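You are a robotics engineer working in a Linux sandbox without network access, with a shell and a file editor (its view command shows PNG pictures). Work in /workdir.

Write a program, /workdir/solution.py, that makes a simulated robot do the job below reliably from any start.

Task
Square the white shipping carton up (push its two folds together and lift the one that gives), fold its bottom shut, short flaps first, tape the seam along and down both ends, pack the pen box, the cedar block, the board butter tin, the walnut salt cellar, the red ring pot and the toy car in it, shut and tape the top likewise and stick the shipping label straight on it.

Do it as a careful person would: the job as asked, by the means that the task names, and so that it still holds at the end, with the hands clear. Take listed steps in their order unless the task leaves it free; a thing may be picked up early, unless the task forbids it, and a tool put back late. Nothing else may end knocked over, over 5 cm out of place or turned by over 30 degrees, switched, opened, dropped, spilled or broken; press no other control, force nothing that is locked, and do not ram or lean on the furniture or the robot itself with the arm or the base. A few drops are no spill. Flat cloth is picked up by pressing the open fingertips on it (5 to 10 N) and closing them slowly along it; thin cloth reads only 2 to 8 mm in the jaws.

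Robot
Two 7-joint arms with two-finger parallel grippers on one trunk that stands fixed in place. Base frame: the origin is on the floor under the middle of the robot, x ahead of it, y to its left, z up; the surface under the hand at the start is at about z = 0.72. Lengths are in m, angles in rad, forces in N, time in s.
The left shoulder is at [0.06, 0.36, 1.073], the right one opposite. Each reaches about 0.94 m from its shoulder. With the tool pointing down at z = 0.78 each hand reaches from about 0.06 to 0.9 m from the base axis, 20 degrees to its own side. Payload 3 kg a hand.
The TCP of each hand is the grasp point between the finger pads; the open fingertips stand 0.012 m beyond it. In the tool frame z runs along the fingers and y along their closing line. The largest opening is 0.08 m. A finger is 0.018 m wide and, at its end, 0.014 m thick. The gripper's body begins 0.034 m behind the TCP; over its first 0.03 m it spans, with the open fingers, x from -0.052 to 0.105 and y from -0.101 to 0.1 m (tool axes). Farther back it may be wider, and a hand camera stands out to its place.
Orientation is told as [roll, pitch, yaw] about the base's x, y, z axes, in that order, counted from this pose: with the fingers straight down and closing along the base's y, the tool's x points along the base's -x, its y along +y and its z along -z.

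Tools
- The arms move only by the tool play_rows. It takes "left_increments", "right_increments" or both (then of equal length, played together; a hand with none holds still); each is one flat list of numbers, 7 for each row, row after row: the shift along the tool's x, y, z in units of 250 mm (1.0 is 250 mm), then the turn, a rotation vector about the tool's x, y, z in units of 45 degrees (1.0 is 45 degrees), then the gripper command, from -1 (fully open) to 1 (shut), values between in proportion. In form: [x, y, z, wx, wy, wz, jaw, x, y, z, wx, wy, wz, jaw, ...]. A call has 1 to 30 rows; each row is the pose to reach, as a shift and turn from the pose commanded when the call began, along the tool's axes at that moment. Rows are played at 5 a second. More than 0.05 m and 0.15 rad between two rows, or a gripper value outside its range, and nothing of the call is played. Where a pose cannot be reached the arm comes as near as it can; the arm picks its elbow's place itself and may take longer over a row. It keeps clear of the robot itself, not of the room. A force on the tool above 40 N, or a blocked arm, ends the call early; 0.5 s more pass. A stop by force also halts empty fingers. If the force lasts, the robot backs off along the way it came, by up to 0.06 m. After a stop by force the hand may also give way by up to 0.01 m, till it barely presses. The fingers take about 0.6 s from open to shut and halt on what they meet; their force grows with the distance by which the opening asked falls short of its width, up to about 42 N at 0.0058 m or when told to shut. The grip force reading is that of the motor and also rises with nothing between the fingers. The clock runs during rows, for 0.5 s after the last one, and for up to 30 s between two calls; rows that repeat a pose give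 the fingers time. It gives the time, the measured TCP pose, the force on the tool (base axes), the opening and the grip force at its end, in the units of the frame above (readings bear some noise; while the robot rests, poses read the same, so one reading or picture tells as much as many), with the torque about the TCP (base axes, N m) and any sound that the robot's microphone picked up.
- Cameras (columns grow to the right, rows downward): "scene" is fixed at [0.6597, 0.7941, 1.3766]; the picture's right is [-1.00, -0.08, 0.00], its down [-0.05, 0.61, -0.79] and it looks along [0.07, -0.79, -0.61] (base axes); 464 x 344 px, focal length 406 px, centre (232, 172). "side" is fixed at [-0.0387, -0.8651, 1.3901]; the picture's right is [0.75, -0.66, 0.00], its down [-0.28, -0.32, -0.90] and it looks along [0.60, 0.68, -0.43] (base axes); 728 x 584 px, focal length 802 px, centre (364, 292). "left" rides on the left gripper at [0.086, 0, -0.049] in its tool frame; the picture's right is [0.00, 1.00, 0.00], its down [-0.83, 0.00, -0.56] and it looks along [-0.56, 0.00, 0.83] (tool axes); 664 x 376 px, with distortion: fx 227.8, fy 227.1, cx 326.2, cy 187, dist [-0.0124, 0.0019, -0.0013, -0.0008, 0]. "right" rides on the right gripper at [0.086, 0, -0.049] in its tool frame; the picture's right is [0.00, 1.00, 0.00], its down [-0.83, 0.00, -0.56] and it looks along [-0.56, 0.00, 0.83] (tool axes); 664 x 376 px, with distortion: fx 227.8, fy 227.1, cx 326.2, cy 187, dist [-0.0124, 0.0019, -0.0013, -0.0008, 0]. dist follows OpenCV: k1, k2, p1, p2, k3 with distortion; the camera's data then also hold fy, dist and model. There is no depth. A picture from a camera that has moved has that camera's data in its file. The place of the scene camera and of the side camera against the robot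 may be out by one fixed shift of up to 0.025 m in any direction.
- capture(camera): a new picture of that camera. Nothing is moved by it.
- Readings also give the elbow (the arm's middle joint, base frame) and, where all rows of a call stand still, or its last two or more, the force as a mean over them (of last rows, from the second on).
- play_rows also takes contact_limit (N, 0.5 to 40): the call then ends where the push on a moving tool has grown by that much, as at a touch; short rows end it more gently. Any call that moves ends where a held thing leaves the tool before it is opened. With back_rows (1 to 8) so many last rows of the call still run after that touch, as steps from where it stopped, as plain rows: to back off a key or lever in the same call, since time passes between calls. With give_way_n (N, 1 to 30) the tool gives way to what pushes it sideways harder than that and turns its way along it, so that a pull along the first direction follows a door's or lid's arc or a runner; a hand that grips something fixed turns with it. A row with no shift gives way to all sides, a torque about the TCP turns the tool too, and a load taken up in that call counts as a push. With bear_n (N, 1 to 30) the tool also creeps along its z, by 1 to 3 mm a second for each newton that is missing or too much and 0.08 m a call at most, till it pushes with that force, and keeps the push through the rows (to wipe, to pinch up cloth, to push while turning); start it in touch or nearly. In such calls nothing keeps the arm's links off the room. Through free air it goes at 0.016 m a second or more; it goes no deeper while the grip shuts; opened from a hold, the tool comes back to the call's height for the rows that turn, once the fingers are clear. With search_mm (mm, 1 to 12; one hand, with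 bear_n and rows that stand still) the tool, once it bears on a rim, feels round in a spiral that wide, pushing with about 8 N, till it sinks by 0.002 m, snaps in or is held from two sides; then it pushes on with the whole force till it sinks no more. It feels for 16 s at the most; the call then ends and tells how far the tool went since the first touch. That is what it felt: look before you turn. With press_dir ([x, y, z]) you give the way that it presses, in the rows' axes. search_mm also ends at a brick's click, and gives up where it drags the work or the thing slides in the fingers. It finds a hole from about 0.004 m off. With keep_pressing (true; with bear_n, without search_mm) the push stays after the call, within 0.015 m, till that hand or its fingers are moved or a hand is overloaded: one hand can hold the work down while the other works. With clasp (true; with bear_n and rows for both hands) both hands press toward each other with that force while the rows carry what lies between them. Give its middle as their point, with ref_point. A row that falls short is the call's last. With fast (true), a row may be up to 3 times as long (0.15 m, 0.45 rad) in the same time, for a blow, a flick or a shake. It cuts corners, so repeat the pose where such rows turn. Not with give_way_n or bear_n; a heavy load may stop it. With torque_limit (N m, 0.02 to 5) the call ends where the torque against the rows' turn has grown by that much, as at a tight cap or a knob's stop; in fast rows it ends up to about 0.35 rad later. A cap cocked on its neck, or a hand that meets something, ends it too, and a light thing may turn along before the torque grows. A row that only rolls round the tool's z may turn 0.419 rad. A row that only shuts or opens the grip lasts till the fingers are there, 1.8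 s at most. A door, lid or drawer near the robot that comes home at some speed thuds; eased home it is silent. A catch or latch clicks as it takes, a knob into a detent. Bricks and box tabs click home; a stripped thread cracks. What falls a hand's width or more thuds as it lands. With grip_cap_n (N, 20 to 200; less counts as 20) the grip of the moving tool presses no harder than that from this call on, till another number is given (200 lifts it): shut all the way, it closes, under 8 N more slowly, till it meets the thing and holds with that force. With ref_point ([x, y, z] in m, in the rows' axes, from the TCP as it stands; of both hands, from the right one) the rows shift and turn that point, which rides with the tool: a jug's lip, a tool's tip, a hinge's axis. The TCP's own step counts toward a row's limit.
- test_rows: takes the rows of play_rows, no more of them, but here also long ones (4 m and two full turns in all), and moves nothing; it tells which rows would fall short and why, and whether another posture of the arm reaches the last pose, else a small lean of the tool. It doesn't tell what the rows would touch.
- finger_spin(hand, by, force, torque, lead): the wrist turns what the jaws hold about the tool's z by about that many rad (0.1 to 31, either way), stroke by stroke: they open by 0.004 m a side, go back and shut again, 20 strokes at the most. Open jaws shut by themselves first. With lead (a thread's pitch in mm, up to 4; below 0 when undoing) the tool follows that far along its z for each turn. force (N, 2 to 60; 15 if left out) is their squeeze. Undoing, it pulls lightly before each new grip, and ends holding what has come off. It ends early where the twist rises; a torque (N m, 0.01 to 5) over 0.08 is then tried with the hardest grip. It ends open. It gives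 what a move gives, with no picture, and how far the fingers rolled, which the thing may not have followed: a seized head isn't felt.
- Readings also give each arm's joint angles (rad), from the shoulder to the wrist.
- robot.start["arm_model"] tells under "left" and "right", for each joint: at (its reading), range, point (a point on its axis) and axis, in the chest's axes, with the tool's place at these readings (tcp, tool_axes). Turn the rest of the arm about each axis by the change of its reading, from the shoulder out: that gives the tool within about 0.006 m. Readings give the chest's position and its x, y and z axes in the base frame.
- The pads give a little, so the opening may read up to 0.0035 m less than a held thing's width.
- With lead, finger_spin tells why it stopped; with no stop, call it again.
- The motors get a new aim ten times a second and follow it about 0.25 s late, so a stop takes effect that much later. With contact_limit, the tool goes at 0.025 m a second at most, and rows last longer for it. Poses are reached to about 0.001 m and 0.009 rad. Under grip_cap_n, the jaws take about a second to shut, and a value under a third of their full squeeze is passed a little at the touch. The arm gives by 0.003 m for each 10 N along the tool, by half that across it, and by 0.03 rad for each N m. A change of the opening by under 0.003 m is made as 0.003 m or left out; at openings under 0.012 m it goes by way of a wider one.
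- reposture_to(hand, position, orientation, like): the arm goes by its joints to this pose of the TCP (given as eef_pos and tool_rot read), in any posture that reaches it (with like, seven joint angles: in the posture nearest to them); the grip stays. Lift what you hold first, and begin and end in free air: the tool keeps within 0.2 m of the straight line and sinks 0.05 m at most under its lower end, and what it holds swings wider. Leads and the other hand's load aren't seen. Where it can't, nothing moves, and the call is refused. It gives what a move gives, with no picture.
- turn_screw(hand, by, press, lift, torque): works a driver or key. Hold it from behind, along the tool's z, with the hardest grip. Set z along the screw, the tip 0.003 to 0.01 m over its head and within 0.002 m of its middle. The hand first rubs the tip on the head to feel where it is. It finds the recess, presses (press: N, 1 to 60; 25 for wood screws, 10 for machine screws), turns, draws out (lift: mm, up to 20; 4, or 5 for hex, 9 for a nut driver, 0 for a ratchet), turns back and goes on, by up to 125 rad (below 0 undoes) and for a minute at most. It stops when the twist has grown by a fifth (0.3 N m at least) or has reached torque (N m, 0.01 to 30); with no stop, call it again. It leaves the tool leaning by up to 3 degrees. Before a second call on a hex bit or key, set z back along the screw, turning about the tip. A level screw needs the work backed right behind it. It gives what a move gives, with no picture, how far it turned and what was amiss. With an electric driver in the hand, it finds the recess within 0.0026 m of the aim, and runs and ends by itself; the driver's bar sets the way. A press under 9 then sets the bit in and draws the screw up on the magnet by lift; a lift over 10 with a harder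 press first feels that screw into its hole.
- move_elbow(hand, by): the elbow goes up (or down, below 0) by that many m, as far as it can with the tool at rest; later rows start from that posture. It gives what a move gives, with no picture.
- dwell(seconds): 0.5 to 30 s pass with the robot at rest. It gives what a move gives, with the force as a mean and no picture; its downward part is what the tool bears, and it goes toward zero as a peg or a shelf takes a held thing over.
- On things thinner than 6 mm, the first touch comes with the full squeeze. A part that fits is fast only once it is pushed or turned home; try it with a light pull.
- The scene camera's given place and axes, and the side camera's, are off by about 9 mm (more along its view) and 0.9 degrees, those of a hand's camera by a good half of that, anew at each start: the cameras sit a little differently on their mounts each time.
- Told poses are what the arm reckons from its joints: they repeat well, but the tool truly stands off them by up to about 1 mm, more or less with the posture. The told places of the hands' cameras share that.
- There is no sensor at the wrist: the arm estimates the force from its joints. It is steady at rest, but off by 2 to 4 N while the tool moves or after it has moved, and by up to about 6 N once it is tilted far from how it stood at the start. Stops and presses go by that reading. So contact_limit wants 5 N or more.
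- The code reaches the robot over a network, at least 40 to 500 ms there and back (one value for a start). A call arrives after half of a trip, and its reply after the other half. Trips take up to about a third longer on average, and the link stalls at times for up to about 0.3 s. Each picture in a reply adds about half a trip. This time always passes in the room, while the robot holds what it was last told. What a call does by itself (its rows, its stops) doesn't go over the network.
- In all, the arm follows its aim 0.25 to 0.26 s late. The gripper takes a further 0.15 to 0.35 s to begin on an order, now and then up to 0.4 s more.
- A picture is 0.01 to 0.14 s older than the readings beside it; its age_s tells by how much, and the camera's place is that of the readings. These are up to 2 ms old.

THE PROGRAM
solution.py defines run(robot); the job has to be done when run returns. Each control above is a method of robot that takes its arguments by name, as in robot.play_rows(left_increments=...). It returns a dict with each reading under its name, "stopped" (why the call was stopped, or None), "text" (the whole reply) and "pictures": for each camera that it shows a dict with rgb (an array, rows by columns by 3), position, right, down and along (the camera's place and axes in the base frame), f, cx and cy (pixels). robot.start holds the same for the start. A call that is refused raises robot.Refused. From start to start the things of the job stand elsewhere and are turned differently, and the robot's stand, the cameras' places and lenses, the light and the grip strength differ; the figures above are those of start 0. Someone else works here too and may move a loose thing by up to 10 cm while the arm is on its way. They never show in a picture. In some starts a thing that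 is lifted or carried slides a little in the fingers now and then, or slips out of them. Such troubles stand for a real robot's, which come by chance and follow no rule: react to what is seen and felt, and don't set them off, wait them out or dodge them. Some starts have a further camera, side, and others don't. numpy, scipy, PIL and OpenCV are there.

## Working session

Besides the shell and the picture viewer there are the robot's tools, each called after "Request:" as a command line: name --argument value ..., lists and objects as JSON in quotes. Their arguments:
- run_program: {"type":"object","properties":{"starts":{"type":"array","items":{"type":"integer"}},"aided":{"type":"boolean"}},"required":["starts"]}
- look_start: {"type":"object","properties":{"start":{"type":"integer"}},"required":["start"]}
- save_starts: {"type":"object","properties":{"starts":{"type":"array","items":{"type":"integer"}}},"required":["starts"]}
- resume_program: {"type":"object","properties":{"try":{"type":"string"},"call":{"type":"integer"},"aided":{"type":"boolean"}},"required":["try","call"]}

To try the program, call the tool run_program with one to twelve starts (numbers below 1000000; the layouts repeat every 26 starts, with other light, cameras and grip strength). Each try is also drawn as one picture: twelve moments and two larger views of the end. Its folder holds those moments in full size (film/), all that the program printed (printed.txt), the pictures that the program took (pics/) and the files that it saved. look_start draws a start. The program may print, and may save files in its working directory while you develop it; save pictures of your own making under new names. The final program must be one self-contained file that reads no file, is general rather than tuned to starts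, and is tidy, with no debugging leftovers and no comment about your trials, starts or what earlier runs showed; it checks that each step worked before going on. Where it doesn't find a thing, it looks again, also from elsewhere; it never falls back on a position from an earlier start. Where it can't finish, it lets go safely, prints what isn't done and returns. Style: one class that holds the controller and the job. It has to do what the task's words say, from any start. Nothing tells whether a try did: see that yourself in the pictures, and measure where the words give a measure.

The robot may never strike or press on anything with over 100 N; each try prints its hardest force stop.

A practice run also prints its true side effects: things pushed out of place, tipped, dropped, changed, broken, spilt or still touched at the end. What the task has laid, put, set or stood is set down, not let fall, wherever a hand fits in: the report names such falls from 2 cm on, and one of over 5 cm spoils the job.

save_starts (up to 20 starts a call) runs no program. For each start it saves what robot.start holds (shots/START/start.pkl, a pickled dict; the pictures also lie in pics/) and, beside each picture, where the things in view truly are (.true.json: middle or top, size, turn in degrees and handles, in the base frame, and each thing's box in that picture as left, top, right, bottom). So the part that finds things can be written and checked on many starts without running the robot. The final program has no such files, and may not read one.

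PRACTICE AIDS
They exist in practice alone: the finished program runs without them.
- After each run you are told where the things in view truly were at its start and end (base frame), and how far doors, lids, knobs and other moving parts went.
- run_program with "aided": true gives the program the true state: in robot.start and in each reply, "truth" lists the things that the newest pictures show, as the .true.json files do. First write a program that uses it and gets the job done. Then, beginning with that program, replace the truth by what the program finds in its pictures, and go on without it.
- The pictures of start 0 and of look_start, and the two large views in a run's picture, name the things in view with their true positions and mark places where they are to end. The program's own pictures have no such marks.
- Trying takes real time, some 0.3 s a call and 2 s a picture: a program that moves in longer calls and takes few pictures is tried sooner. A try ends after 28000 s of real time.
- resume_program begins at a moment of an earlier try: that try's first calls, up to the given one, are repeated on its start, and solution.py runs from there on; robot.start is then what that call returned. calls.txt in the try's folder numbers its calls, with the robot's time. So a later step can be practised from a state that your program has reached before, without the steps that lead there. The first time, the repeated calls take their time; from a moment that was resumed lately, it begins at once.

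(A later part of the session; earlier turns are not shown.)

Request:
resume_program --try "083_start1017" --call 603 --aided true

```text
start 1017: the program ran to its end; ended at 1996 s after 331 calls; force stops 0; side effects: none; picture: runs/090_start1017/film.png
truly, at the start (base frame, m): white shipping carton middle [0.686, -0.066, 0.722], turned -79.0 degrees; pen box middle [0.908, 0.206, 0.747], turned -97.0 degrees; white shipping carton inside top [0.642, -0.074, 0.808], turned -79.0 degrees; cedar block middle [0.736, 0.185, 0.746], turned -101.0 degrees; board butter tin middle [0.833, 0.265, 0.748], turned -98.0 degrees; walnut salt cellar middle [0.82, 0.172, 0.753], turned -98.0 degrees; red ring pot middle [0.749, 0.278, 0.752], turned -98.0 degrees; toy car middle [0.668, 0.239, 0.752], turned -94.0 degrees; shipping label middle [0.952, -0.303, 0.795], turned -85.0 degrees; white shipping carton back bottom flap middle [0.625, -0.25, 0.732], turned to 0.0 degrees (shut 90.0, open 0.0); white shipping carton right bottom flap middle [0.635, -0.284, 0.725], turned to -0.0 degrees (shut 90.0, open 0.0); white shipping carton back wall middle [0.717, -0.233, 0.732], turned to 178.0 degrees (shut 90.0, open 0.0); white shipping carton right wall middle [0.724, -0.267, 0.725], turned to 2.0 degrees (shut 90.0, open 0.0); white shipping carton front bottom flap middle [0.594, -0.083, 0.722], turned to 0.0 degrees (shut 90.0, open 0.0); white shipping carton back top flap middle [0.81, -0.215, 0.732], turned to 0.0 degrees (shut 90.0, open 0.0); white shipping carton right top flap middle [0.812, -0.251, 0.725], turned to -0.0 degrees (shut 90.0, open 0.0)
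truly, at the end (base frame, m): white shipping carton middle [0.654, -0.164, 0.772], turned 171.0 degrees; pen box middle [0.593, -0.072, 0.739], turned -78.0 degrees; white shipping carton inside top [0.668, -0.078, 0.728], turned 171.0 degrees; cedar block middle [0.766, -0.055, 0.738], turned -93.0 degrees; board butter tin middle [0.719, -0.052, 0.74], turned -53.0 degrees; walnut salt cellar middle [0.747, -0.118, 0.746], turned -145.0 degrees; red ring pot middle [0.672, -0.109, 0.741], turned -107.0 degrees; toy car middle [0.642, -0.046, 0.743], turned -98.0 degrees; shipping label middle [0.952, -0.303, 0.795], turned -85.0 degrees; white shipping carton front top flap middle [0.661, -0.121, 0.823], turned to 90.2 degrees (shut 90.0, open 0.0); white shipping carton right top flap middle [0.59, -0.066, 0.819], turned to 90.0 degrees (shut 90.0, open 0.0); white shipping carton back top flap middle [0.674, -0.035, 0.823], turned to 90.2 degrees (shut 90.0, open 0.0); white shipping carton back wall middle [0.681, 0.008, 0.772], turned to 90.2 degrees (shut 90.0, open 0.0); white shipping carton right wall middle [0.547, -0.059, 0.772], turned to 89.8 degrees (shut 90.0, open 0.0); white shipping carton left top flap middle [0.745, -0.09, 0.819], turned to 90.0 degrees (shut 90.0, open 0.0); white shipping carton right bottom flap middle [0.59, -0.066, 0.725], turned to 89.7 degrees (shut 90.0, open 0.0)
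truly, parts that move: white shipping carton back bottom flap turns from 90 (shut) to 0 (open) degrees: 0 at the start, -0.4 to 90.3 on the way, 90 at the end; white shipping carton right bottom flap turns from 90 (shut) to 0 (open) degrees: -0 at the start, -0 to 124.1 on the way, 89.7 at the end; white shipping carton back wall turns from 90 (shut) to 0 (open) degrees: 178 at the start, 45.1 to 178 on the way, 90.2 at the end; white shipping carton right wall turns from 90 (shut) to 0 (open) degrees: 2 at the start, 2 to 134.9 on the way, 89.8 at the end; white shipping carton front bottom flap turns from 90 (shut) to 0 (open) degrees: 0 at the start, -2.2 to 90.3 on the way, 90 at the end; white shipping carton back top flap turns from 90 (shut) to 0 (open) degrees: 0 at the start, -0.2 to 90.3 on the way, 90.2 at the end; white shipping carton right top flap turns from 90 (shut) to 0 (open) degrees: -0 at the start, -0 to 122.6 on the way, 90 at the end; white shipping carton left wall turns from 90 (shut) to 0 (open) degrees: 2 at the start, 2 to 89.9 on the way, 89.8 at the end
90 True
180 True
270 True
180 True
== end call=935 t=1995 real=1003
```

```bash
cd /workdir && cp -r src src_v7 2>/dev/null; python3 build.py --final && wc -l solution.py && python3 -c "import ast;ast.parse(open('solution.py').read())" && grep -c "^class " solution.py && ls
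```

```text
1560 solution.py
2
__pycache__
build.py
dev
exp
keep
mk.sh
mont.py
pics
runs
shots
solution.py
src
src_old
src_v2
src_v3
src_v4
src_v5
src_v6
src_v7
start0
v
```

```bash
cd /workdir && grep -n "^class " solution.py; sed -n 1,110p solution.py; python3 dev/fake.py 2>&1 | tail -5
```

```text
106:class Trouble(Exception):
190:class CartonPacker:
"""Erect a flat shipping carton, tape its bottom, pack six goods, tape its top and label it.

Poses are 4 x 4 matrices in the base frame; lengths are in metres and angles in degrees.
A box frame lies on the table under the box's middle, with x along the seam.
"""
import itertools
import math
from collections import namedtuple
from contextlib import suppress
from functools import partial
from types import SimpleNamespace

import cv2
import numpy as np
from scipy.optimize import least_squares
from scipy.spatial.transform import Rotation

X, Y, Z = np.eye(3)
DOWN = np.diag([-1.0, 1.0, -1.0])
HANDS = ("left", "right")
SIDE = {"left": 1, "right": -1}
TABLE = 0.72
FINGERTIP = 0.012  # beyond the TCP
TRIES = 5  # for each step of the job

# The carton: hinge lines from its middle, flap length and board thickness.
HALF_LENGTH, HALF_WIDTH = 0.122, 0.087
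LONG_HINGE, SHORT_HINGE, FLAP, BOARD = 0.051, 0.047, 0.086, 0.0035
FLAPS = [(0, -1), (1, 0), (0, 1), (-1, 0)]  # each is named by the way from the box's middle to its wall
BOTTOM_UP, UPRIGHT = 0.187, 2 * LONG_HINGE + BOARD / 2  # the deck: how high its upper hinges stand

# Where the box stands while it is shut and taped (x, y, heading): the gun's whole path is in reach there.
WORKPLACE = (0.67, -0.078, -11)
LABEL_PLACE = (0.67, 0.0, 4)  # there the box leaves room for the hand at the label feeder
LABEL_LINE = 0.042  # of the label, beside the seam

FLOOR = 0.0075  # of the upright box, above the table
BOARD_SIZE, BOARD_TOP = (0.19, 0.31), 0.015  # of the order board

# The goods in packing order. Length, width, width where the jaws hold it, height and height of the grasp; the row
# across the box and the offset from the jaws toward that row's wall; then places along the seam: where the jaws set it
# down and where they get behind it, each with the hand's lean, and where it is pushed to.
Good = namedtuple("Good", "length width waist height grasp row offset down behind goal")
GOODS = {
    "pen box": Good(0.15, 0.04, 0.039, 0.024, 0.024, 1, -0.026, (-0.024, -9), (0.018, 0), -0.088),
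    "cedar block": Good(0.07, 0.042, 0.042, 0.022, 0.02, 1, 0.008, (0.019, 1), (-0.026, -12), 0.094),
    "board butter tin": Good(0.054, 0.054, 0.053, 0.026, 0.025, 1, 0.004, (0.019, 1), (-0.03, -16), 0.048),
    "walnut salt cellar": Good(0.055, 0.055, 0.054, 0.035, 0.03, -1, 0.004, (0.019, 2), (-0.03, -16), 0.088),
    "red ring pot": Good(0.042, 0.042, 0.041, 0.032, 0.022, -1, 0.004, (0.012, -2), None, 0.012),
    "toy car": Good(0.084, 0.041, 0.026, 0.032, 0.02, 1, 0.002, (-0.026, -12), None, -0.026),
}
SHOULDER = np.array([0.06, 0.36, 1.073])  # the left one
REACH = 0.84  # level from it, for taking a good
DRAWN_TO = 0.812  # the distance to which a good beyond that is dragged
SPARE_PLACES = [(0.70, 0.39), (0.795, 0.39), (0.605, 0.39)]  # on the table beside the order board

# Arm postures from which the two-handed moves stay clear of the joint limits.
POSTURES = {
    "ready": {"left": [0.2, 0.1, 0.1, 2.0, 0.0, 1.0, 0.3], "right": [0.2, 0.1, 0.1, 2.0, 0.0, 1.0, 0.3]},
    "hold flap": {"left": [0.66, 1.0, 0.32, 1.81, -2.25, 1.33, -0.44]},
    "clasp": {"left": [-0.1, 0.9, 0.5, 1.67, 1.2, 0.8, 0.2], "right": [-0.1, 0.8, 0.1, 1.7, 1.3, 1.2, 0.1]},
    "turn over": {"left": [0.1, 1.0, 0.2, 1.1, 1.0, 1.4, -2.1], "right": [-0.4, 0.4, 0.4, 2.2, 1.5, 0.9, -2.5]},
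    "label": {"right": [-0.88, 0.89, 1.0, 1.85, -2.53, 0.47, 0.33]},
}

# Where the left hand looks at the flat carton from: target x and y, azimuth, slant, distance. The right mirrors it.
CALIBRATION_VIEWS = [(0.74, 0.16, 180, 32, 0.33), (0.74, 0.06, 135, 50, 0.37), (0.70, 0.06, 90, 42, 0.35),
                     (0.68, 0.16, 135, 15, 0.34)]
CARTON_VIEWS = [(122, 48, 0.38), (100, 42, 0.36), (135, 52, 0.43)]  # for later looks: azimuth, slant, distance

# Colours as ranges of logarithms against the carton's white: lightness, red over green, green over blue.
TONES = {
    "red": [(-1.9, -0.15), (0.6, 1.7), (-0.1, 0.4)], "tape": [(-1.55, -0.05), (0.23, 0.6), (0.25, 0.9)],
    "green": [(-1.9, -0.45), (-0.7, -0.03), (0.0, 0.45)], "blue": [(-1.6, 0.1), (-0.7, -0.04), (-0.9, -0.16)],
    "yellow": [(-1.2, 0.4), (-0.02, 0.38), (0.5, 2.0)], "cedar": [(-1.65, 0.0), (0.32, 0.72), (0.03, 0.42)],
    "walnut": [(-1.8, -0.8), (0.15, 0.45), (0.05, 0.4)], "maple": [(-0.8, 0.6), (0.03, 0.25), (0.17, 0.39)],
    "paper": [(-0.5, 0.5), (-0.11, 0.11), (-0.13, 0.13)], "black": [(-1.9, -0.65), (-0.17, 0.07), (-0.22, 0.06)],
    "board": [(-1.2, 0.3), (0.07, 0.24), (0.19, 0.45)], "grey": [(-1.4, 0.4), (-0.08, 0.07), (-0.12, 0.12)],
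}

# The solids by which a thing is known: colour (None if it only hides others), length, width (0 if round), middle,
# bottom and top.
SOLIDS = {
    "pen box": [("green", 0.148, 0.037, 0, 0, 0, 0.025)],
    "cedar block": [("cedar", 0.023, 0.041, 0.0235, 0, 0, 0.022), ("cedar", 0.023, 0.041, -0.0235, 0, 0, 0.022),
                    (None, 0.024, 0.041, 0, 0, 0, 0.022)],
    "board butter tin": [("grey", 0.052, 0, 0, 0, 0, 0), (None, 0.054, 0, 0, 0, 0, 0.026),
                         ("yellow", 0.047, 0, 0, 0, 0.026, 0.026)],
    "walnut salt cellar": [("walnut", 0.051, 0, 0, 0, 0, 0.024), ("maple", 0.0545, 0, 0, 0, 0.024, 0.033)],
    "red ring pot": [("red", 0.04, 0, 0, 0, 0.004, 0.028)],
    "toy car": [("blue", 0.082, 0.025, 0, 0, 0.014, 0.018), ("blue", 0.041, 0.025, -0.0085, 0, 0.018, 0.032)],
    "order board": [("board", *BOARD_SIZE, 0, 0, BOARD_TOP, BOARD_TOP)],
    "tape gun": [(None, 0.125, 0.05, 0.06, 0.005, 0, 0.003), ("red", 0.129, 0.018, -0.0545, 0, 0.015, 0.042),
                 ("red", 0.0735, 0, 0.071, 0.0265, 0.011, 0.011), ("tape", 0.108, 0, 0.072, 0.0265, 0.012, 0.054),
                 ("red", 0.0735, 0, 0.071, 0.0265, 0.053, 0.053)],
    "shipping label": [("black", 0.12, 0.118, 0, 0.026, 0, 0.074), ("paper", 0.076, 0.115, 0, 0, 0.0755, 0.0755)],
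}
# By how much a thing can have tipped over about its length in a fall, if it then looks different.
TIPS = {"pen box": [90], "cedar block": [90], "board butter tin": [180], "walnut salt cellar": [90, 180],
        "red ring pot": [90], "toy car": [90, 180], "tape gun": [90, 180]}
Sighting = namedtuple("Sighting", "score pose tip")
# A step of the job: its words, its action, the test of whether it is done, and whether later steps need it.
Step = namedtuple("Step", "words action done needed", defaults=[True])


class Trouble(Exception):
    """A step did not work."""


def unit(v):
== Step(words='put the tape gun back after the top', action=<bound method CartonPacker.restore_gun of <__main__.Fake object at 0x7fc41fc23380>>, done=<function CartonPacker.steps.<locals>.shutting.<locals>.<lambda> at 0x7fc41ed74cc0>, needed=False)
== Step(words='set the box right for the label', action=functools.partial(<bound method CartonPacker.place_box of <__main__.Fake object at 0x7fc41fc23380>>, (0.67, 0.0, 4)), done=functools.partial(<bound method CartonPacker.stands_at of <__main__.Fake object at 0x7fc41fc23380>>, (0.67, 0.0, 4)), needed=True)
== Step(words='stick the label on', action=<bound method CartonPacker.label of <__main__.Fake object at 0x7fc41fc23380>>, done=<bound method Fake.is_labelled of <__main__.Fake object at 0x7fc41fc23380>>, needed=True)
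== Step(words='wipe the label down', action=<bound method CartonPacker.wipe_label of <__main__.Fake object at 0x7fc41fc23380>>, done=<function CartonPacker.steps.<locals>.<lambda> at 0x7fc41ed74540>, needed=True)
The job is done.
```

Request:
run_program --starts '[1040,1041,1042,1043,1044,1045,1046,1047,1048,1049,1055,1061]' --aided false

```text
start 1040: the program ran to its end; ended at 1229 s after 660 calls; force stops 0; side effects: none; picture: runs/091_start1040/film.png
truly, at the start (base frame, m): white shipping carton middle [0.688, -0.039, 0.722], turned -82.0 degrees; pen box middle [0.887, 0.225, 0.747], turned -89.0 degrees; white shipping carton inside top [0.644, -0.045, 0.808], turned -82.0 degrees; cedar block middle [0.72, 0.181, 0.746], turned -93.0 degrees; board butter tin middle [0.805, 0.273, 0.748], turned -90.0 degrees; walnut salt cellar middle [0.805, 0.179, 0.753], turned -90.0 degrees; red ring pot middle [0.72, 0.275, 0.752], turned -90.0 degrees; toy car middle [0.645, 0.225, 0.752], turned -86.0 degrees; shipping label middle [0.928, -0.304, 0.795], turned -91.0 degrees; white shipping carton back bottom flap middle [0.619, -0.22, 0.732], turned to 0.0 degrees (shut 90.0, open 0.0); white shipping carton right bottom flap middle [0.628, -0.255, 0.725], turned to -0.0 degrees (shut 90.0, open 0.0); order board middle [0.765, 0.225, 0.727], turned -90.0 degrees; white shipping carton back wall middle [0.712, -0.207, 0.732], turned to 178.0 degrees (shut 90.0, open 0.0); white shipping carton right wall middle [0.717, -0.242, 0.725], turned to 2.0 degrees (shut 90.0, open 0.0); white shipping carton front bottom flap middle [0.595, -0.052, 0.722], turned to 0.0 degrees (shut 90.0, open 0.0); white shipping carton back top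 flap middle [0.805, -0.194, 0.732], turned to 0.0 degrees (shut 90.0, open 0.0)
truly, at the end (base frame, m): white shipping carton middle [0.677, -0.087, 0.772], turned -175.0 degrees; pen box middle [0.586, -0.014, 0.739], turned -73.0 degrees; white shipping carton inside top [0.67, 0.0, 0.728], turned -175.0 degrees; cedar block middle [0.766, 0.044, 0.738], turned -85.0 degrees; board butter tin middle [0.718, 0.032, 0.74], turned -84.0 degrees; walnut salt cellar middle [0.759, -0.021, 0.746], turned -77.0 degrees; red ring pot middle [0.683, -0.03, 0.741], turned -138.0 degrees; toy car middle [0.641, 0.022, 0.743], turned -85.0 degrees; shipping label middle [0.66, 0.04, 0.825], turned -85.0 degrees; white shipping carton back top flap middle [0.667, 0.043, 0.823], turned to 90.2 degrees (shut 90.0, open 0.0); white shipping carton back wall middle [0.663, 0.086, 0.772], turned to 90.2 degrees (shut 90.0, open 0.0); white shipping carton right top flap middle [0.592, -0.007, 0.819], turned to 89.9 degrees (shut 90.0, open 0.0); red tape gun middle [0.752, -0.466, 0.749], turned 3.0 degrees; white shipping carton right wall middle [0.549, -0.01, 0.772], turned to 89.8 degrees (shut 90.0, open 0.0); order board middle [0.765, 0.225, 0.727], turned -90.0 degrees; white shipping carton front top flap middle [0.674, -0.044, 0.823], turned to 90.2 degrees (shut 90.0, open 0.0)
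truly, parts that move: white shipping carton back bottom flap turns from 90 (shut) to 0 (open) degrees: 0 at the start, -0.4 to 90.3 on the way, 90 at the end; white shipping carton right bottom flap turns from 90 (shut) to 0 (open) degrees: -0 at the start, -0 to 123.7 on the way, 89.7 at the end; white shipping carton back wall turns from 90 (shut) to 0 (open) degrees: 178 at the start, 45.3 to 178 on the way, 90.2 at the end; white shipping carton right wall turns from 90 (shut) to 0 (open) degrees: 2 at the start, 2 to 134.7 on the way, 89.8 at the end; white shipping carton front bottom flap turns from 90 (shut) to 0 (open) degrees: 0 at the start, -2.1 to 90.3 on the way, 90 at the end; white shipping carton back top flap turns from 90 (shut) to 0 (open) degrees: 0 at the start, -0.2 to 90.3 on the way, 90.2 at the end; white shipping carton left wall turns from 90 (shut) to 0 (open) degrees: 2 at the start, 2 to 91.6 on the way, 89.8 at the end; white shipping carton left bottom flap turns from 90 (shut) to 0 (open) degrees: 0 at the start, -0.2 to 122.8 on the way, 89.7 at the end
While trying to pack the red ring pot: stopped in row 8 (left hand): the held thing left the tool; the commanded pose is now the measured one
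While trying to pack the toy car: stopped in row 5 (left hand): the held thing left the tool; the commanded pose is now the measured one
The job is done.

start 1041: the program ran to its end; ended at 1283 s after 621 calls; force stops 0; side effects: none; picture: runs/091_start1041/film.png
truly, at the start (base frame, m): white shipping carton middle [0.728, -0.021, 0.722], turned -104.0 degrees; pen box middle [0.925, 0.225, 0.747], turned -89.0 degrees; white shipping carton inside top [0.685, -0.01, 0.808], turned -104.0 degrees; cedar block middle [0.758, 0.182, 0.746], turned -93.0 degrees; board butter tin middle [0.843, 0.273, 0.748], turned -90.0 degrees; walnut salt cellar middle [0.843, 0.179, 0.753], turned -90.0 degrees; red ring pot middle [0.758, 0.276, 0.752], turned -90.0 degrees; toy car middle [0.683, 0.227, 0.752], turned -86.0 degrees; shipping label middle [0.926, -0.286, 0.795], turned -102.0 degrees; white shipping carton back bottom flap middle [0.596, -0.162, 0.732], turned to 0.0 degrees (shut 90.0, open 0.0); white shipping carton right bottom flap middle [0.591, -0.197, 0.725], turned to -0.0 degrees (shut 90.0, open 0.0); white shipping carton back wall middle [0.687, -0.185, 0.732], turned to 178.0 degrees (shut 90.0, open 0.0); white shipping carton back top flap middle [0.778, -0.208, 0.732], turned to 0.0 degrees (shut 90.0, open 0.0); white shipping carton front bottom flap middle [0.637, 0.002, 0.722], turned to 0.0 degrees (shut 90.0, open 0.0); white shipping carton left bottom flap middle [0.65, 0.036, 0.729], turned to 0.0 degrees (shut 90.0, open 0.0); white shipping carton left wall middle [0.737, 0.013, 0.729], turned to 2.0 degrees (shut 90.0, open 0.0)
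truly, at the end (base frame, m): white shipping carton middle [0.676, -0.086, 0.772], turned -175.0 degrees; pen box middle [0.587, -0.014, 0.739], turned -71.0 degrees; white shipping carton inside top [0.668, 0.0, 0.728], turned -175.0 degrees; cedar block middle [0.764, 0.04, 0.738], turned -85.0 degrees; board butter tin middle [0.717, 0.032, 0.74], turned -89.0 degrees; walnut salt cellar middle [0.758, -0.024, 0.746], turned -84.0 degrees; red ring pot middle [0.682, -0.03, 0.741], turned -86.0 degrees; toy car middle [0.642, 0.018, 0.743], turned -82.0 degrees; shipping label middle [0.659, 0.042, 0.825], turned -85.0 degrees; white shipping carton back top flap middle [0.664, 0.044, 0.823], turned to 90.2 degrees (shut 90.0, open 0.0); white shipping carton back wall middle [0.661, 0.087, 0.772], turned to 90.1 degrees (shut 90.0, open 0.0); white shipping carton right top flap middle [0.59, -0.006, 0.819], turned to 89.9 degrees (shut 90.0, open 0.0); white shipping carton right wall middle [0.547, -0.01, 0.772], turned to 89.9 degrees (shut 90.0, open 0.0); red tape gun middle [0.767, -0.48, 0.749], turned -8.0 degrees; white shipping carton front top flap middle [0.672, -0.043, 0.823], turned to 90.2 degrees (shut 90.0, open 0.0); white shipping carton left top flap middle [0.747, 0.007, 0.819], turned to 89.9 degrees (shut 90.0, open 0.0)
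truly, parts that move: white shipping carton back bottom flap turns from 90 (shut) to 0 (open) degrees: 0 at the start, -0.3 to 90.3 on the way, 90 at the end; white shipping carton right bottom flap turns from 90 (shut) to 0 (open) degrees: -0 at the start, -0 to 123.4 on the way, 89.7 at the end; white shipping carton back wall turns from 90 (shut) to 0 (open) degrees: 178 at the start, 45.2 to 178 on the way, 90.1 at the end; white shipping carton back top flap turns from 90 (shut) to 0 (open) degrees: 0 at the start, 0 to 90.3 on the way, 90.2 at the end; white shipping carton front bottom flap turns from 90 (shut) to 0 (open) degrees: 0 at the start, -0.9 to 90.3 on the way, 90 at the end; white shipping carton left bottom flap turns from 90 (shut) to 0 (open) degrees: 0 at the start, -0.1 to 123.6 on the way, 89.7 at the end; white shipping carton left wall turns from 90 (shut) to 0 (open) degrees: 2 at the start, 2 to 91.3 on the way, 89.9 at the end; white shipping carton right wall turns from 90 (shut) to 0 (open) degrees: 2 at the start, 2 to 134.8 on the way, 89.9 at the end
The job is done.

start 1042: the program ran to its end; ended at 1340 s after 603 calls; force stops 0; side effects: none; picture: runs/091_start1042/film.png
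truly, at the start (base frame, m): white shipping carton middle [0.719, -0.033, 0.722], turned -90.0 degrees; pen box middle [0.887, 0.225, 0.747], turned -89.0 degrees; white shipping carton inside top [0.674, -0.033, 0.808], turned -90.0 degrees; cedar block middle [0.72, 0.181, 0.746], turned -93.0 degrees; board butter tin middle [0.805, 0.273, 0.748], turned -90.0 degrees; walnut salt cellar middle [0.805, 0.179, 0.753], turned -90.0 degrees; red ring pot middle [0.72, 0.275, 0.752], turned -90.0 degrees; toy car middle [0.645, 0.225, 0.752], turned -86.0 degrees; shipping label middle [0.941, -0.307, 0.795], turned -88.0 degrees; white shipping carton back bottom flap middle [0.625, -0.203, 0.732], turned to 0.0 degrees (shut 90.0, open 0.0); white shipping carton right bottom flap middle [0.629, -0.238, 0.725], turned to -0.0 degrees (shut 90.0, open 0.0); white shipping carton back wall middle [0.719, -0.202, 0.732], turned to 178.0 degrees (shut 90.0, open 0.0); white shipping carton front bottom flap middle [0.625, -0.033, 0.722], turned to 0.0 degrees (shut 90.0, open 0.0); white shipping carton back top flap middle [0.813, -0.202, 0.732], turned to 0.0 degrees (shut 90.0, open 0.0); white shipping carton left bottom flap middle [0.629, 0.002, 0.729], turned to 0.0 degrees (shut 90.0, open 0.0); order board middle [0.765, 0.225, 0.727], turned -90.0 degrees
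truly, at the end (base frame, m): white shipping carton middle [0.676, -0.087, 0.772], turned -175.0 degrees; pen box middle [0.582, -0.011, 0.739], turned -74.0 degrees; white shipping carton inside top [0.668, -0.001, 0.728], turned -175.0 degrees; cedar block middle [0.76, 0.047, 0.738], turned -80.0 degrees; board butter tin middle [0.715, 0.033, 0.74], turned -38.0 degrees; walnut salt cellar middle [0.759, -0.027, 0.746], turned -86.0 degrees; red ring pot middle [0.682, -0.032, 0.741], turned -85.0 degrees; toy car middle [0.639, 0.024, 0.743], turned -85.0 degrees; shipping label middle [0.662, 0.04, 0.825], turned -86.0 degrees; white shipping carton back top flap middle [0.664, 0.043, 0.823], turned to 90.1 degrees (shut 90.0, open 0.0); white shipping carton back wall middle [0.661, 0.086, 0.772], turned to 90.2 degrees (shut 90.0, open 0.0); white shipping carton right top flap middle [0.59, -0.007, 0.819], turned to 89.9 degrees (shut 90.0, open 0.0); white shipping carton right wall middle [0.547, -0.011, 0.772], turned to 89.8 degrees (shut 90.0, open 0.0); order board middle [0.765, 0.225, 0.727], turned -90.0 degrees; white shipping carton front top flap middle [0.672, -0.044, 0.823], turned to 90.1 degrees (shut 90.0, open 0.0); white shipping carton left top flap middle [0.746, 0.006, 0.819], turned to 89.9 degrees (shut 90.0, open 0.0)
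truly, parts that move: white shipping carton back bottom flap turns from 90 (shut) to 0 (open) degrees: 0 at the start, -0.1 to 90.3 on the way, 90 at the end; white shipping carton right bottom flap turns from 90 (shut) to 0 (open) degrees: -0 at the start, -0 to 123.3 on the way, 89.7 at the end; white shipping carton back wall turns from 90 (shut) to 0 (open) degrees: 178 at the start, 45.1 to 178 on the way, 90.2 at the end; white shipping carton front bottom flap turns from 90 (shut) to 0 (open) degrees: 0 at the start, -0.3 to 90.2 on the way, 90 at the end; white shipping carton back top flap turns from 90 (shut) to 0 (open) degrees: 0 at the start, -0.5 to 90.3 on the way, 90.1 at the end; white shipping carton left bottom flap turns from 90 (shut) to 0 (open) degrees: 0 at the start, -0.1 to 123.4 on the way, 89.7 at the end; white shipping carton left wall turns from 90 (shut) to 0 (open) degrees: 2 at the start, 2 to 90 on the way, 89.8 at the end; white shipping carton left top flap turns from 90 (shut) to 0 (open) degrees: 0 at the start, -1.3 to 123.3 on the way, 89.9 at the end
While trying to pack the board butter tin: stopped in row 3 (left hand): the held thing left the tool; the commanded pose is now the measured one
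The job is done.

start 1043: the program ran to its end; ended at 1320 s after 636 calls; force stops 0; side effects: none; picture: runs/091_start1043/film.png
truly, at the start (base frame, m): white shipping carton middle [0.686, -0.066, 0.722], turned -79.0 degrees; pen box middle [0.908, 0.206, 0.747], turned -97.0 degrees; white shipping carton inside top [0.642, -0.074, 0.808], turned -79.0 degrees; cedar block middle [0.736, 0.185, 0.746], turned -101.0 degrees; board butter tin middle [0.833, 0.265, 0.748], turned -98.0 degrees; walnut salt cellar middle [0.82, 0.172, 0.753], turned -98.0 degrees; red ring pot middle [0.749, 0.278, 0.752], turned -98.0 degrees; toy car middle [0.668, 0.239, 0.752], turned -94.0 degrees; shipping label middle [0.952, -0.303, 0.795], turned -85.0 degrees; white shipping carton front bottom flap middle [0.594, -0.083, 0.722], turned to 0.0 degrees (shut 90.0, open 0.0); white shipping carton back bottom flap middle [0.625, -0.25, 0.732], turned to 0.0 degrees (shut 90.0, open 0.0); white shipping carton left bottom flap middle [0.591, -0.048, 0.729], turned to 0.0 degrees (shut 90.0, open 0.0); white shipping carton right bottom flap middle [0.635, -0.284, 0.725], turned to -0.0 degrees (shut 90.0, open 0.0); white shipping carton back wall middle [0.717, -0.233, 0.732], turned to 178.0 degrees (shut 90.0, open 0.0); white shipping carton left wall middle [0.68, -0.031, 0.729], turned to 2.0 degrees (shut 90.0, open 0.0); white shipping carton right wall middle [0.724, -0.267, 0.725], turned to 2.0 degrees (shut 90.0, open 0.0)
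truly, at the end (base frame, m): white shipping carton middle [0.677, -0.086, 0.772], turned -175.0 degrees; pen box middle [0.599, -0.014, 0.739], turned -61.0 degrees; white shipping carton inside top [0.67, 0.0, 0.728], turned -175.0 degrees; cedar block middle [0.765, 0.04, 0.738], turned -85.0 degrees; board butter tin middle [0.716, 0.026, 0.74], turned -100.0 degrees; walnut salt cellar middle [0.76, -0.025, 0.746], turned -93.0 degrees; red ring pot middle [0.687, -0.032, 0.741], turned -96.0 degrees; toy car middle [0.646, 0.015, 0.743], turned -76.0 degrees; shipping label middle [0.66, 0.042, 0.825], turned -85.0 degrees; white shipping carton back top flap middle [0.665, 0.044, 0.823], turned to 90.1 degrees (shut 90.0, open 0.0); white shipping carton back wall middle [0.662, 0.087, 0.772], turned to 90.2 degrees (shut 90.0, open 0.0); white shipping carton right top flap middle [0.591, -0.006, 0.819], turned to 89.9 degrees (shut 90.0, open 0.0); white shipping carton right wall middle [0.548, -0.01, 0.772], turned to 89.8 degrees (shut 90.0, open 0.0); red tape gun middle [0.759, -0.465, 0.749], turned 6.0 degrees; white shipping carton front top flap middle [0.673, -0.043, 0.823], turned to 90.1 degrees (shut 90.0, open 0.0); white shipping carton left top flap middle [0.748, 0.007, 0.819], turned to 89.9 degrees (shut 90.0, open 0.0)
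truly, parts that move: white shipping carton front bottom flap turns from 90 (shut) to 0 (open) degrees: 0 at the start, -1.3 to 90.2 on the way, 90 at the end; white shipping carton back bottom flap turns from 90 (shut) to 0 (open) degrees: 0 at the start, -0.2 to 90.3 on the way, 90 at the end; white shipping carton left bottom flap turns from 90 (shut) to 0 (open) degrees: 0 at the start, -0.2 to 122.8 on the way, 89.7 at the end; white shipping carton right bottom flap turns from 90 (shut) to 0 (open) degrees: -0 at the start, -0 to 124.2 on the way, 89.7 at the end; white shipping carton back wall turns from 90 (shut) to 0 (open) degrees: 178 at the start, 45.1 to 178 on the way, 90.2 at the end; white shipping carton left wall turns from 90 (shut) to 0 (open) degrees: 2 at the start, 2 to 90.3 on the way, 89.8 at the end; white shipping carton right wall turns from 90 (shut) to 0 (open) degrees: 2 at the start, 2 to 134.9 on the way, 89.8 at the end; white shipping carton left top flap turns from 90 (shut) to 0 (open) degrees: 0 at the start, -1.7 to 122.7 on the way, 89.9 at the end
The job is done.

start 1044: the program ran to its end; ended at 1376 s after 636 calls; force stops 0; side effects: none; picture: runs/091_start1044/film.png
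truly, at the start (base frame, m): white shipping carton middle [0.721, -0.053, 0.722], turned -92.0 degrees; pen box middle [0.887, 0.225, 0.747], turned -89.0 degrees; white shipping carton inside top [0.677, -0.051, 0.808], turned -92.0 degrees; cedar block middle [0.72, 0.181, 0.746], turned -93.0 degrees; board butter tin middle [0.805, 0.273, 0.748], turned -90.0 degrees; walnut salt cellar middle [0.805, 0.179, 0.753], turned -90.0 degrees; red ring pot middle [0.72, 0.275, 0.752], turned -90.0 degrees; toy car middle [0.645, 0.225, 0.752], turned -86.0 degrees; shipping label middle [0.951, -0.301, 0.795], turned -86.0 degrees; white shipping carton back bottom flap middle [0.621, -0.218, 0.732], turned to 0.0 degrees (shut 90.0, open 0.0); white shipping carton right bottom flap middle [0.623, -0.254, 0.725], turned to -0.0 degrees (shut 90.0, open 0.0); white shipping carton front bottom flap middle [0.628, -0.049, 0.722], turned to 0.0 degrees (shut 90.0, open 0.0); white shipping carton left bottom flap middle [0.633, -0.014, 0.729], turned to 0.0 degrees (shut 90.0, open 0.0); white shipping carton back wall middle [0.714, -0.222, 0.732], turned to 178.0 degrees (shut 90.0, open 0.0); white shipping carton right wall middle [0.713, -0.258, 0.725], turned to 2.0 degrees (shut 90.0, open 0.0); white shipping carton left wall middle [0.723, -0.018, 0.729], turned to 2.0 degrees (shut 90.0, open 0.0)
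truly, at the end (base frame, m): white shipping carton middle [0.677, -0.087, 0.772], turned -176.0 degrees; pen box middle [0.584, -0.011, 0.739], turned -74.0 degrees; white shipping carton inside top [0.67, 0.0, 0.728], turned -176.0 degrees; cedar block middle [0.763, 0.044, 0.738], turned -83.0 degrees; board butter tin middle [0.716, 0.038, 0.74], turned -41.0 degrees; walnut salt cellar middle [0.758, -0.028, 0.746], turned -94.0 degrees; red ring pot middle [0.683, -0.031, 0.741], turned -86.0 degrees; toy car middle [0.64, 0.024, 0.743], turned -86.0 degrees; shipping label middle [0.661, 0.042, 0.825], turned -85.0 degrees; white shipping carton back top flap middle [0.666, 0.043, 0.823], turned to 90.2 degrees (shut 90.0, open 0.0); white shipping carton back wall middle [0.663, 0.087, 0.772], turned to 90.2 degrees (shut 90.0, open 0.0); white shipping carton right top flap middle [0.592, -0.006, 0.819], turned to 89.9 degrees (shut 90.0, open 0.0); white shipping carton right wall middle [0.549, -0.009, 0.772], turned to 89.8 degrees (shut 90.0, open 0.0); order board middle [0.765, 0.225, 0.727], turned -90.0 degrees; white shipping carton front top flap middle [0.674, -0.044, 0.823], turned to 90.1 degrees (shut 90.0, open 0.0); white shipping carton left top flap middle [0.748, 0.006, 0.819], turned to 89.9 degrees (shut 90.0, open 0.0)
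truly, parts that move: white shipping carton back bottom flap turns from 90 (shut) to 0 (open) degrees: 0 at the start, -0.5 to 90.3 on the way, 90 at the end; white shipping carton right bottom flap turns from 90 (shut) to 0 (open) degrees: -0 at the start, -0 to 124.4 on the way, 89.7 at the end; white shipping carton front bottom flap turns from 90 (shut) to 0 (open) degrees: 0 at the start, -2.6 to 90.3 on the way, 90 at the end; white shipping carton left bottom flap turns from 90 (shut) to 0 (open) degrees: 0 at the start, -0.2 to 122.6 on the way, 89.7 at the end; white shipping carton back wall turns from 90 (shut) to 0 (open) degrees: 178 at the start, 45.2 to 178 on the way, 90.2 at the end; white shipping carton right wall turns from 90 (shut) to 0 (open) degrees: 2 at the start, 2 to 134.8 on the way, 89.8 at the end; white shipping carton left wall turns from 90 (shut) to 0 (open) degrees: 2 at the start, 2 to 91.6 on the way, 89.8 at the end; white shipping carton right top flap turns from 90 (shut) to 0 (open) degrees: -0 at the start, -0 to 123.3 on the way, 89.9 at the end
While trying to pack the cedar block: stopped in row 2 (left hand): the held thing left the tool; the commanded pose is now the measured one
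While trying to pack the board butter tin: stopped in row 9 (left hand): the held thing left the tool; the commanded pose is now the measured one
The job is done.

start 1045: the program ran to its end; ended at 1207 s after 621 calls; force stops 0; side effects: none; picture: runs/091_start1045/film.png
truly, at the start (base frame, m): white shipping carton middle [0.683, -0.056, 0.722], turned -77.0 degrees; pen box middle [0.929, 0.217, 0.747], turned -93.0 degrees; white shipping carton inside top [0.639, -0.066, 0.808], turned -77.0 degrees; cedar block middle [0.759, 0.184, 0.746], turned -97.0 degrees; board butter tin middle [0.85, 0.27, 0.748], turned -94.0 degrees; walnut salt cellar middle [0.844, 0.177, 0.753], turned -94.0 degrees; red ring pot middle [0.765, 0.278, 0.752], turned -94.0 degrees; toy car middle [0.687, 0.233, 0.752], turned -90.0 degrees; shipping label middle [0.933, -0.254, 0.795], turned -111.0 degrees; white shipping carton back bottom flap middle [0.63, -0.242, 0.732], turned to 0.0 degrees (shut 90.0, open 0.0); white shipping carton front bottom flap middle [0.591, -0.077, 0.722], turned to 0.0 degrees (shut 90.0, open 0.0); white shipping carton left bottom flap middle [0.587, -0.042, 0.729], turned to 0.0 degrees (shut 90.0, open 0.0); white shipping carton right bottom flap middle [0.641, -0.276, 0.725], turned to -0.0 degrees (shut 90.0, open 0.0); white shipping carton back wall middle [0.721, -0.221, 0.732], turned to 178.0 degrees (shut 90.0, open 0.0); white shipping carton left wall middle [0.675, -0.022, 0.729], turned to 2.0 degrees (shut 90.0, open 0.0); white shipping carton right wall middle [0.729, -0.256, 0.725], turned to 2.0 degrees (shut 90.0, open 0.0)
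truly, at the end (base frame, m): white shipping carton middle [0.677, -0.087, 0.772], turned -176.0 degrees; pen box middle [0.591, -0.013, 0.739], turned -70.0 degrees; white shipping carton inside top [0.671, 0.0, 0.728], turned -176.0 degrees; cedar block middle [0.764, 0.041, 0.738], turned -81.0 degrees; board butter tin middle [0.717, 0.032, 0.74], turned -101.0 degrees; walnut salt cellar middle [0.759, -0.025, 0.746], turned -95.0 degrees; red ring pot middle [0.683, -0.028, 0.741], turned -90.0 degrees; toy car middle [0.641, 0.021, 0.743], turned -83.0 degrees; shipping label middle [0.66, 0.041, 0.825], turned -85.0 degrees; white shipping carton back top flap middle [0.667, 0.044, 0.823], turned to 90.2 degrees (shut 90.0, open 0.0); white shipping carton back wall middle [0.664, 0.087, 0.772], turned to 90.2 degrees (shut 90.0, open 0.0); white shipping carton right top flap middle [0.592, -0.006, 0.819], turned to 89.9 degrees (shut 90.0, open 0.0); white shipping carton right wall middle [0.549, -0.009, 0.772], turned to 89.8 degrees (shut 90.0, open 0.0); red tape gun middle [0.785, -0.458, 0.749], turned 6.0 degrees; white shipping carton front top flap middle [0.674, -0.044, 0.823], turned to 90.2 degrees (shut 90.0, open 0.0); white shipping carton left top flap middle [0.749, 0.006, 0.819], turned to 89.9 degrees (shut 90.0, open 0.0)
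truly, parts that move: white shipping carton back bottom flap turns from 90 (shut) to 0 (open) degrees: 0 at the start, -0.3 to 90.3 on the way, 90 at the end; white shipping carton front bottom flap turns from 90 (shut) to 0 (open) degrees: 0 at the start, -2.1 to 90.3 on the way, 90 at the end; white shipping carton left bottom flap turns from 90 (shut) to 0 (open) degrees: 0 at the start, -0.2 to 122.3 on the way, 89.7 at the end; white shipping carton right bottom flap turns from 90 (shut) to 0 (open) degrees: -0 at the start, -0 to 123.7 on the way, 89.7 at the end; white shipping carton back wall turns from 90 (shut) to 0 (open) degrees: 178 at the start, 45 to 178 on the way, 90.2 at the end; white shipping carton left wall turns from 90 (shut) to 0 (open) degrees: 2 at the start, 2 to 91.5 on the way, 89.8 at the end; white shipping carton right wall turns from 90 (shut) to 0 (open) degrees: 2 at the start, 2 to 135 on the way, 89.8 at the end; white shipping carton left top flap turns from 90 (shut) to 0 (open) degrees: 0 at the start, -1.5 to 122.7 on the way, 89.9 at the end
The job is done.

start 1046: the program ran to its end; ended at 1172 s after 573 calls; force stops 0; side effects: none; picture: runs/091_start1046/film.png
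truly, at the start (base frame, m): white shipping carton middle [0.723, -0.068, 0.722], turned -90.0 degrees; pen box middle [0.86, 0.21, 0.747], turned -94.0 degrees; white shipping carton inside top [0.679, -0.068, 0.808], turned -90.0 degrees; cedar block middle [0.69, 0.182, 0.746], turned -98.0 degrees; board butter tin middle [0.783, 0.266, 0.748], turned -95.0 degrees; walnut salt cellar middle [0.774, 0.172, 0.753], turned -95.0 degrees; red ring pot middle [0.699, 0.276, 0.752], turned -95.0 degrees; toy car middle [0.619, 0.233, 0.752], turned -91.0 degrees; shipping label middle [0.927, -0.316, 0.795], turned -89.0 degrees; white shipping carton back bottom flap middle [0.629, -0.238, 0.732], turned to 0.0 degrees (shut 90.0, open 0.0); white shipping carton back wall middle [0.723, -0.238, 0.732], turned to 178.0 degrees (shut 90.0, open 0.0); white shipping carton right bottom flap middle [0.633, -0.273, 0.725], turned to -0.0 degrees (shut 90.0, open 0.0); white shipping carton front bottom flap middle [0.63, -0.068, 0.722], turned to 0.0 degrees (shut 90.0, open 0.0); white shipping carton left bottom flap middle [0.634, -0.033, 0.729], turned to 0.0 degrees (shut 90.0, open 0.0); white shipping carton back top flap middle [0.817, -0.239, 0.732], turned to 0.0 degrees (shut 90.0, open 0.0); white shipping carton left wall middle [0.724, -0.033, 0.729], turned to 2.0 degrees (shut 90.0, open 0.0)
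truly, at the end (base frame, m): white shipping carton middle [0.678, -0.086, 0.772], turned -175.0 degrees; pen box middle [0.587, -0.014, 0.739], turned -72.0 degrees; white shipping carton inside top [0.67, 0.001, 0.728], turned -175.0 degrees; cedar block middle [0.765, 0.043, 0.738], turned -85.0 degrees; board butter tin middle [0.719, 0.029, 0.74], turned -94.0 degrees; walnut salt cellar middle [0.76, -0.026, 0.746], turned -94.0 degrees; red ring pot middle [0.684, -0.029, 0.741], turned -92.0 degrees; toy car middle [0.641, 0.026, 0.743], turned -85.0 degrees; shipping label middle [0.659, 0.04, 0.825], turned -84.0 degrees; white shipping carton back top flap middle [0.666, 0.044, 0.823], turned to 90.1 degrees (shut 90.0, open 0.0); white shipping carton back wall middle [0.662, 0.087, 0.772], turned to 90.3 degrees (shut 90.0, open 0.0); white shipping carton right top flap middle [0.592, -0.006, 0.819], turned to 89.9 degrees (shut 90.0, open 0.0); order board middle [0.739, 0.222, 0.727], turned -95.0 degrees; white shipping carton right wall middle [0.549, -0.01, 0.772], turned to 89.7 degrees (shut 90.0, open 0.0); white shipping carton front top flap middle [0.674, -0.043, 0.823], turned to 90.1 degrees (shut 90.0, open 0.0); white shipping carton left top flap middle [0.748, 0.008, 0.819], turned to 89.9 degrees (shut 90.0, open 0.0)
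truly, parts that move: white shipping carton back bottom flap turns from 90 (shut) to 0 (open) degrees: 0 at the start, -0.3 to 90.3 on the way, 90 at the end; white shipping carton back wall turns from 90 (shut) to 0 (open) degrees: 178 at the start, 45.3 to 178 on the way, 90.3 at the end; white shipping carton right bottom flap turns from 90 (shut) to 0 (open) degrees: -0 at the start, -0 to 125.1 on the way, 89.7 at the end; white shipping carton front bottom flap turns from 90 (shut) to 0 (open) degrees: 0 at the start, -1.6 to 90.3 on the way, 90 at the end; white shipping carton left bottom flap turns from 90 (shut) to 0 (open) degrees: 0 at the start, -0.6 to 122.8 on the way, 89.7 at the end; white shipping carton back top flap turns from 90 (shut) to 0 (open) degrees: 0 at the start, -0.2 to 90.2 on the way, 90.1 at the end; white shipping carton left wall turns from 90 (shut) to 0 (open) degrees: 2 at the start, 2 to 91.4 on the way, 89.7 at the end; white shipping carton right wall turns from 90 (shut) to 0 (open) degrees: 2 at the start, 2 to 134.7 on the way, 89.7 at the end
The job is done.

start 1047: the program ran to its end; ended at 868 s after 458 calls; force stops 0; side effects: none; picture: runs/091_start1047/film.png
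truly, at the start (base frame, m): white shipping carton middle [0.69, -0.063, 0.722], turned -90.0 degrees; pen box middle [0.887, 0.225, 0.747], turned -89.0 degrees; white shipping carton inside top [0.645, -0.062, 0.808], turned -90.0 degrees; cedar block middle [0.72, 0.181, 0.746], turned -93.0 degrees; board butter tin middle [0.805, 0.273, 0.748], turned -90.0 degrees; walnut salt cellar middle [0.805, 0.179, 0.753], turned -90.0 degrees; red ring pot middle [0.72, 0.275, 0.752], turned -90.0 degrees; toy car middle [0.645, 0.225, 0.752], turned -86.0 degrees; shipping label middle [0.949, -0.26, 0.795], turned -87.0 degrees; white shipping carton back wall middle [0.689, -0.232, 0.732], turned to 178.0 degrees (shut 90.0, open 0.0); white shipping carton back bottom flap middle [0.595, -0.232, 0.732], turned to 0.0 degrees (shut 90.0, open 0.0); white shipping carton right wall middle [0.689, -0.268, 0.725], turned to 2.0 degrees (shut 90.0, open 0.0); white shipping carton right bottom flap middle [0.599, -0.267, 0.725], turned to -0.0 degrees (shut 90.0, open 0.0); white shipping carton front bottom flap middle [0.596, -0.062, 0.722], turned to 0.0 degrees (shut 90.0, open 0.0); white shipping carton back top flap middle [0.783, -0.233, 0.732], turned to 0.0 degrees (shut 90.0, open 0.0); white shipping carton left wall middle [0.69, -0.027, 0.729], turned to 2.0 degrees (shut 90.0, open 0.0)
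truly, at the end (base frame, m): white shipping carton middle [0.654, -0.165, 0.772], turned 169.0 degrees; pen box middle [0.597, -0.07, 0.739], turned -80.0 degrees; white shipping carton inside top [0.671, -0.08, 0.728], turned 169.0 degrees; cedar block middle [0.771, -0.063, 0.738], turned -94.0 degrees; board butter tin middle [0.723, -0.059, 0.74], turned -100.0 degrees; walnut salt cellar middle [0.821, 0.031, 0.739], turned 119.0 degrees; red ring pot middle [0.72, 0.275, 0.752], turned -90.0 degrees; toy car middle [0.645, 0.225, 0.752], turned -86.0 degrees; shipping label middle [0.949, -0.26, 0.795], turned -87.0 degrees; white shipping carton front top flap middle [0.654, -0.165, 0.866], turned to 0.3 degrees (shut 90.0, open 0.0); white shipping carton back top flap middle [0.688, 0.005, 0.866], turned to 0.2 degrees (shut 90.0, open 0.0); white shipping carton right top flap middle [0.551, -0.056, 0.862], turned to -0.0 degrees (shut 90.0, open 0.0); red tape gun middle [0.742, -0.456, 0.749], turned -2.0 degrees; order board middle [0.765, 0.225, 0.727], turned -90.0 degrees; white shipping carton back wall middle [0.688, 0.005, 0.772], turned to 90.2 degrees (shut 90.0, open 0.0); white shipping carton right wall middle [0.551, -0.056, 0.772], turned to 89.8 degrees (shut 90.0, open 0.0)
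truly, parts that move: white shipping carton back wall turns from 90 (shut) to 0 (open) degrees: 178 at the start, 45.1 to 178 on the way, 90.2 at the end; white shipping carton back bottom flap turns from 90 (shut) to 0 (open) degrees: 0 at the start, -0.3 to 90.3 on the way, 90.1 at the end; white shipping carton right wall turns from 90 (shut) to 0 (open) degrees: 2 at the start, 2 to 134.9 on the way, 89.8 at the end; white shipping carton right bottom flap turns from 90 (shut) to 0 (open) degrees: -0 at the start, -0 to 123.5 on the way, 89.8 at the end; white shipping carton front bottom flap turns from 90 (shut) to 0 (open) degrees: 0 at the start, -1.7 to 90.3 on the way, 90 at the end; white shipping carton back top flap turns from 90 (shut) to 0 (open) degrees: 0 at the start, 0 to 0.4 on the way, 0.2 at the end; white shipping carton left wall turns from 90 (shut) to 0 (open) degrees: 2 at the start, 2 to 90.8 on the way, 89.8 at the end; white shipping carton left bottom flap turns from 90 (shut) to 0 (open) degrees: 0 at the start, -0.1 to 123.2 on the way, 89.8 at the end
While trying to pack the walnut salt cellar: stopped in row 6 (left hand): the held thing left the tool; the commanded pose is now the measured one
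While trying to pack the walnut salt cellar: the left hand fell short by 0.044 m and 5 degrees
While trying to pack the walnut salt cellar: the left hand fell short by 0.052 m and 6 degrees
Not done: pack the walnut salt cellar; pack the red ring pot; pack the toy car; put the order board back; fold the top's first short flap; fold the top's other short flap; set the box right for taping the top; fold the top's first long flap; fold the top's other long flap; tape the top; put the tape gun back after the top; set the box right for the label; stick the label on; wipe the label down.

start 1048: the program ran to its end; ended at 1190 s after 619 calls; force stops 0; side effects: none; picture: runs/091_start1048/film.png
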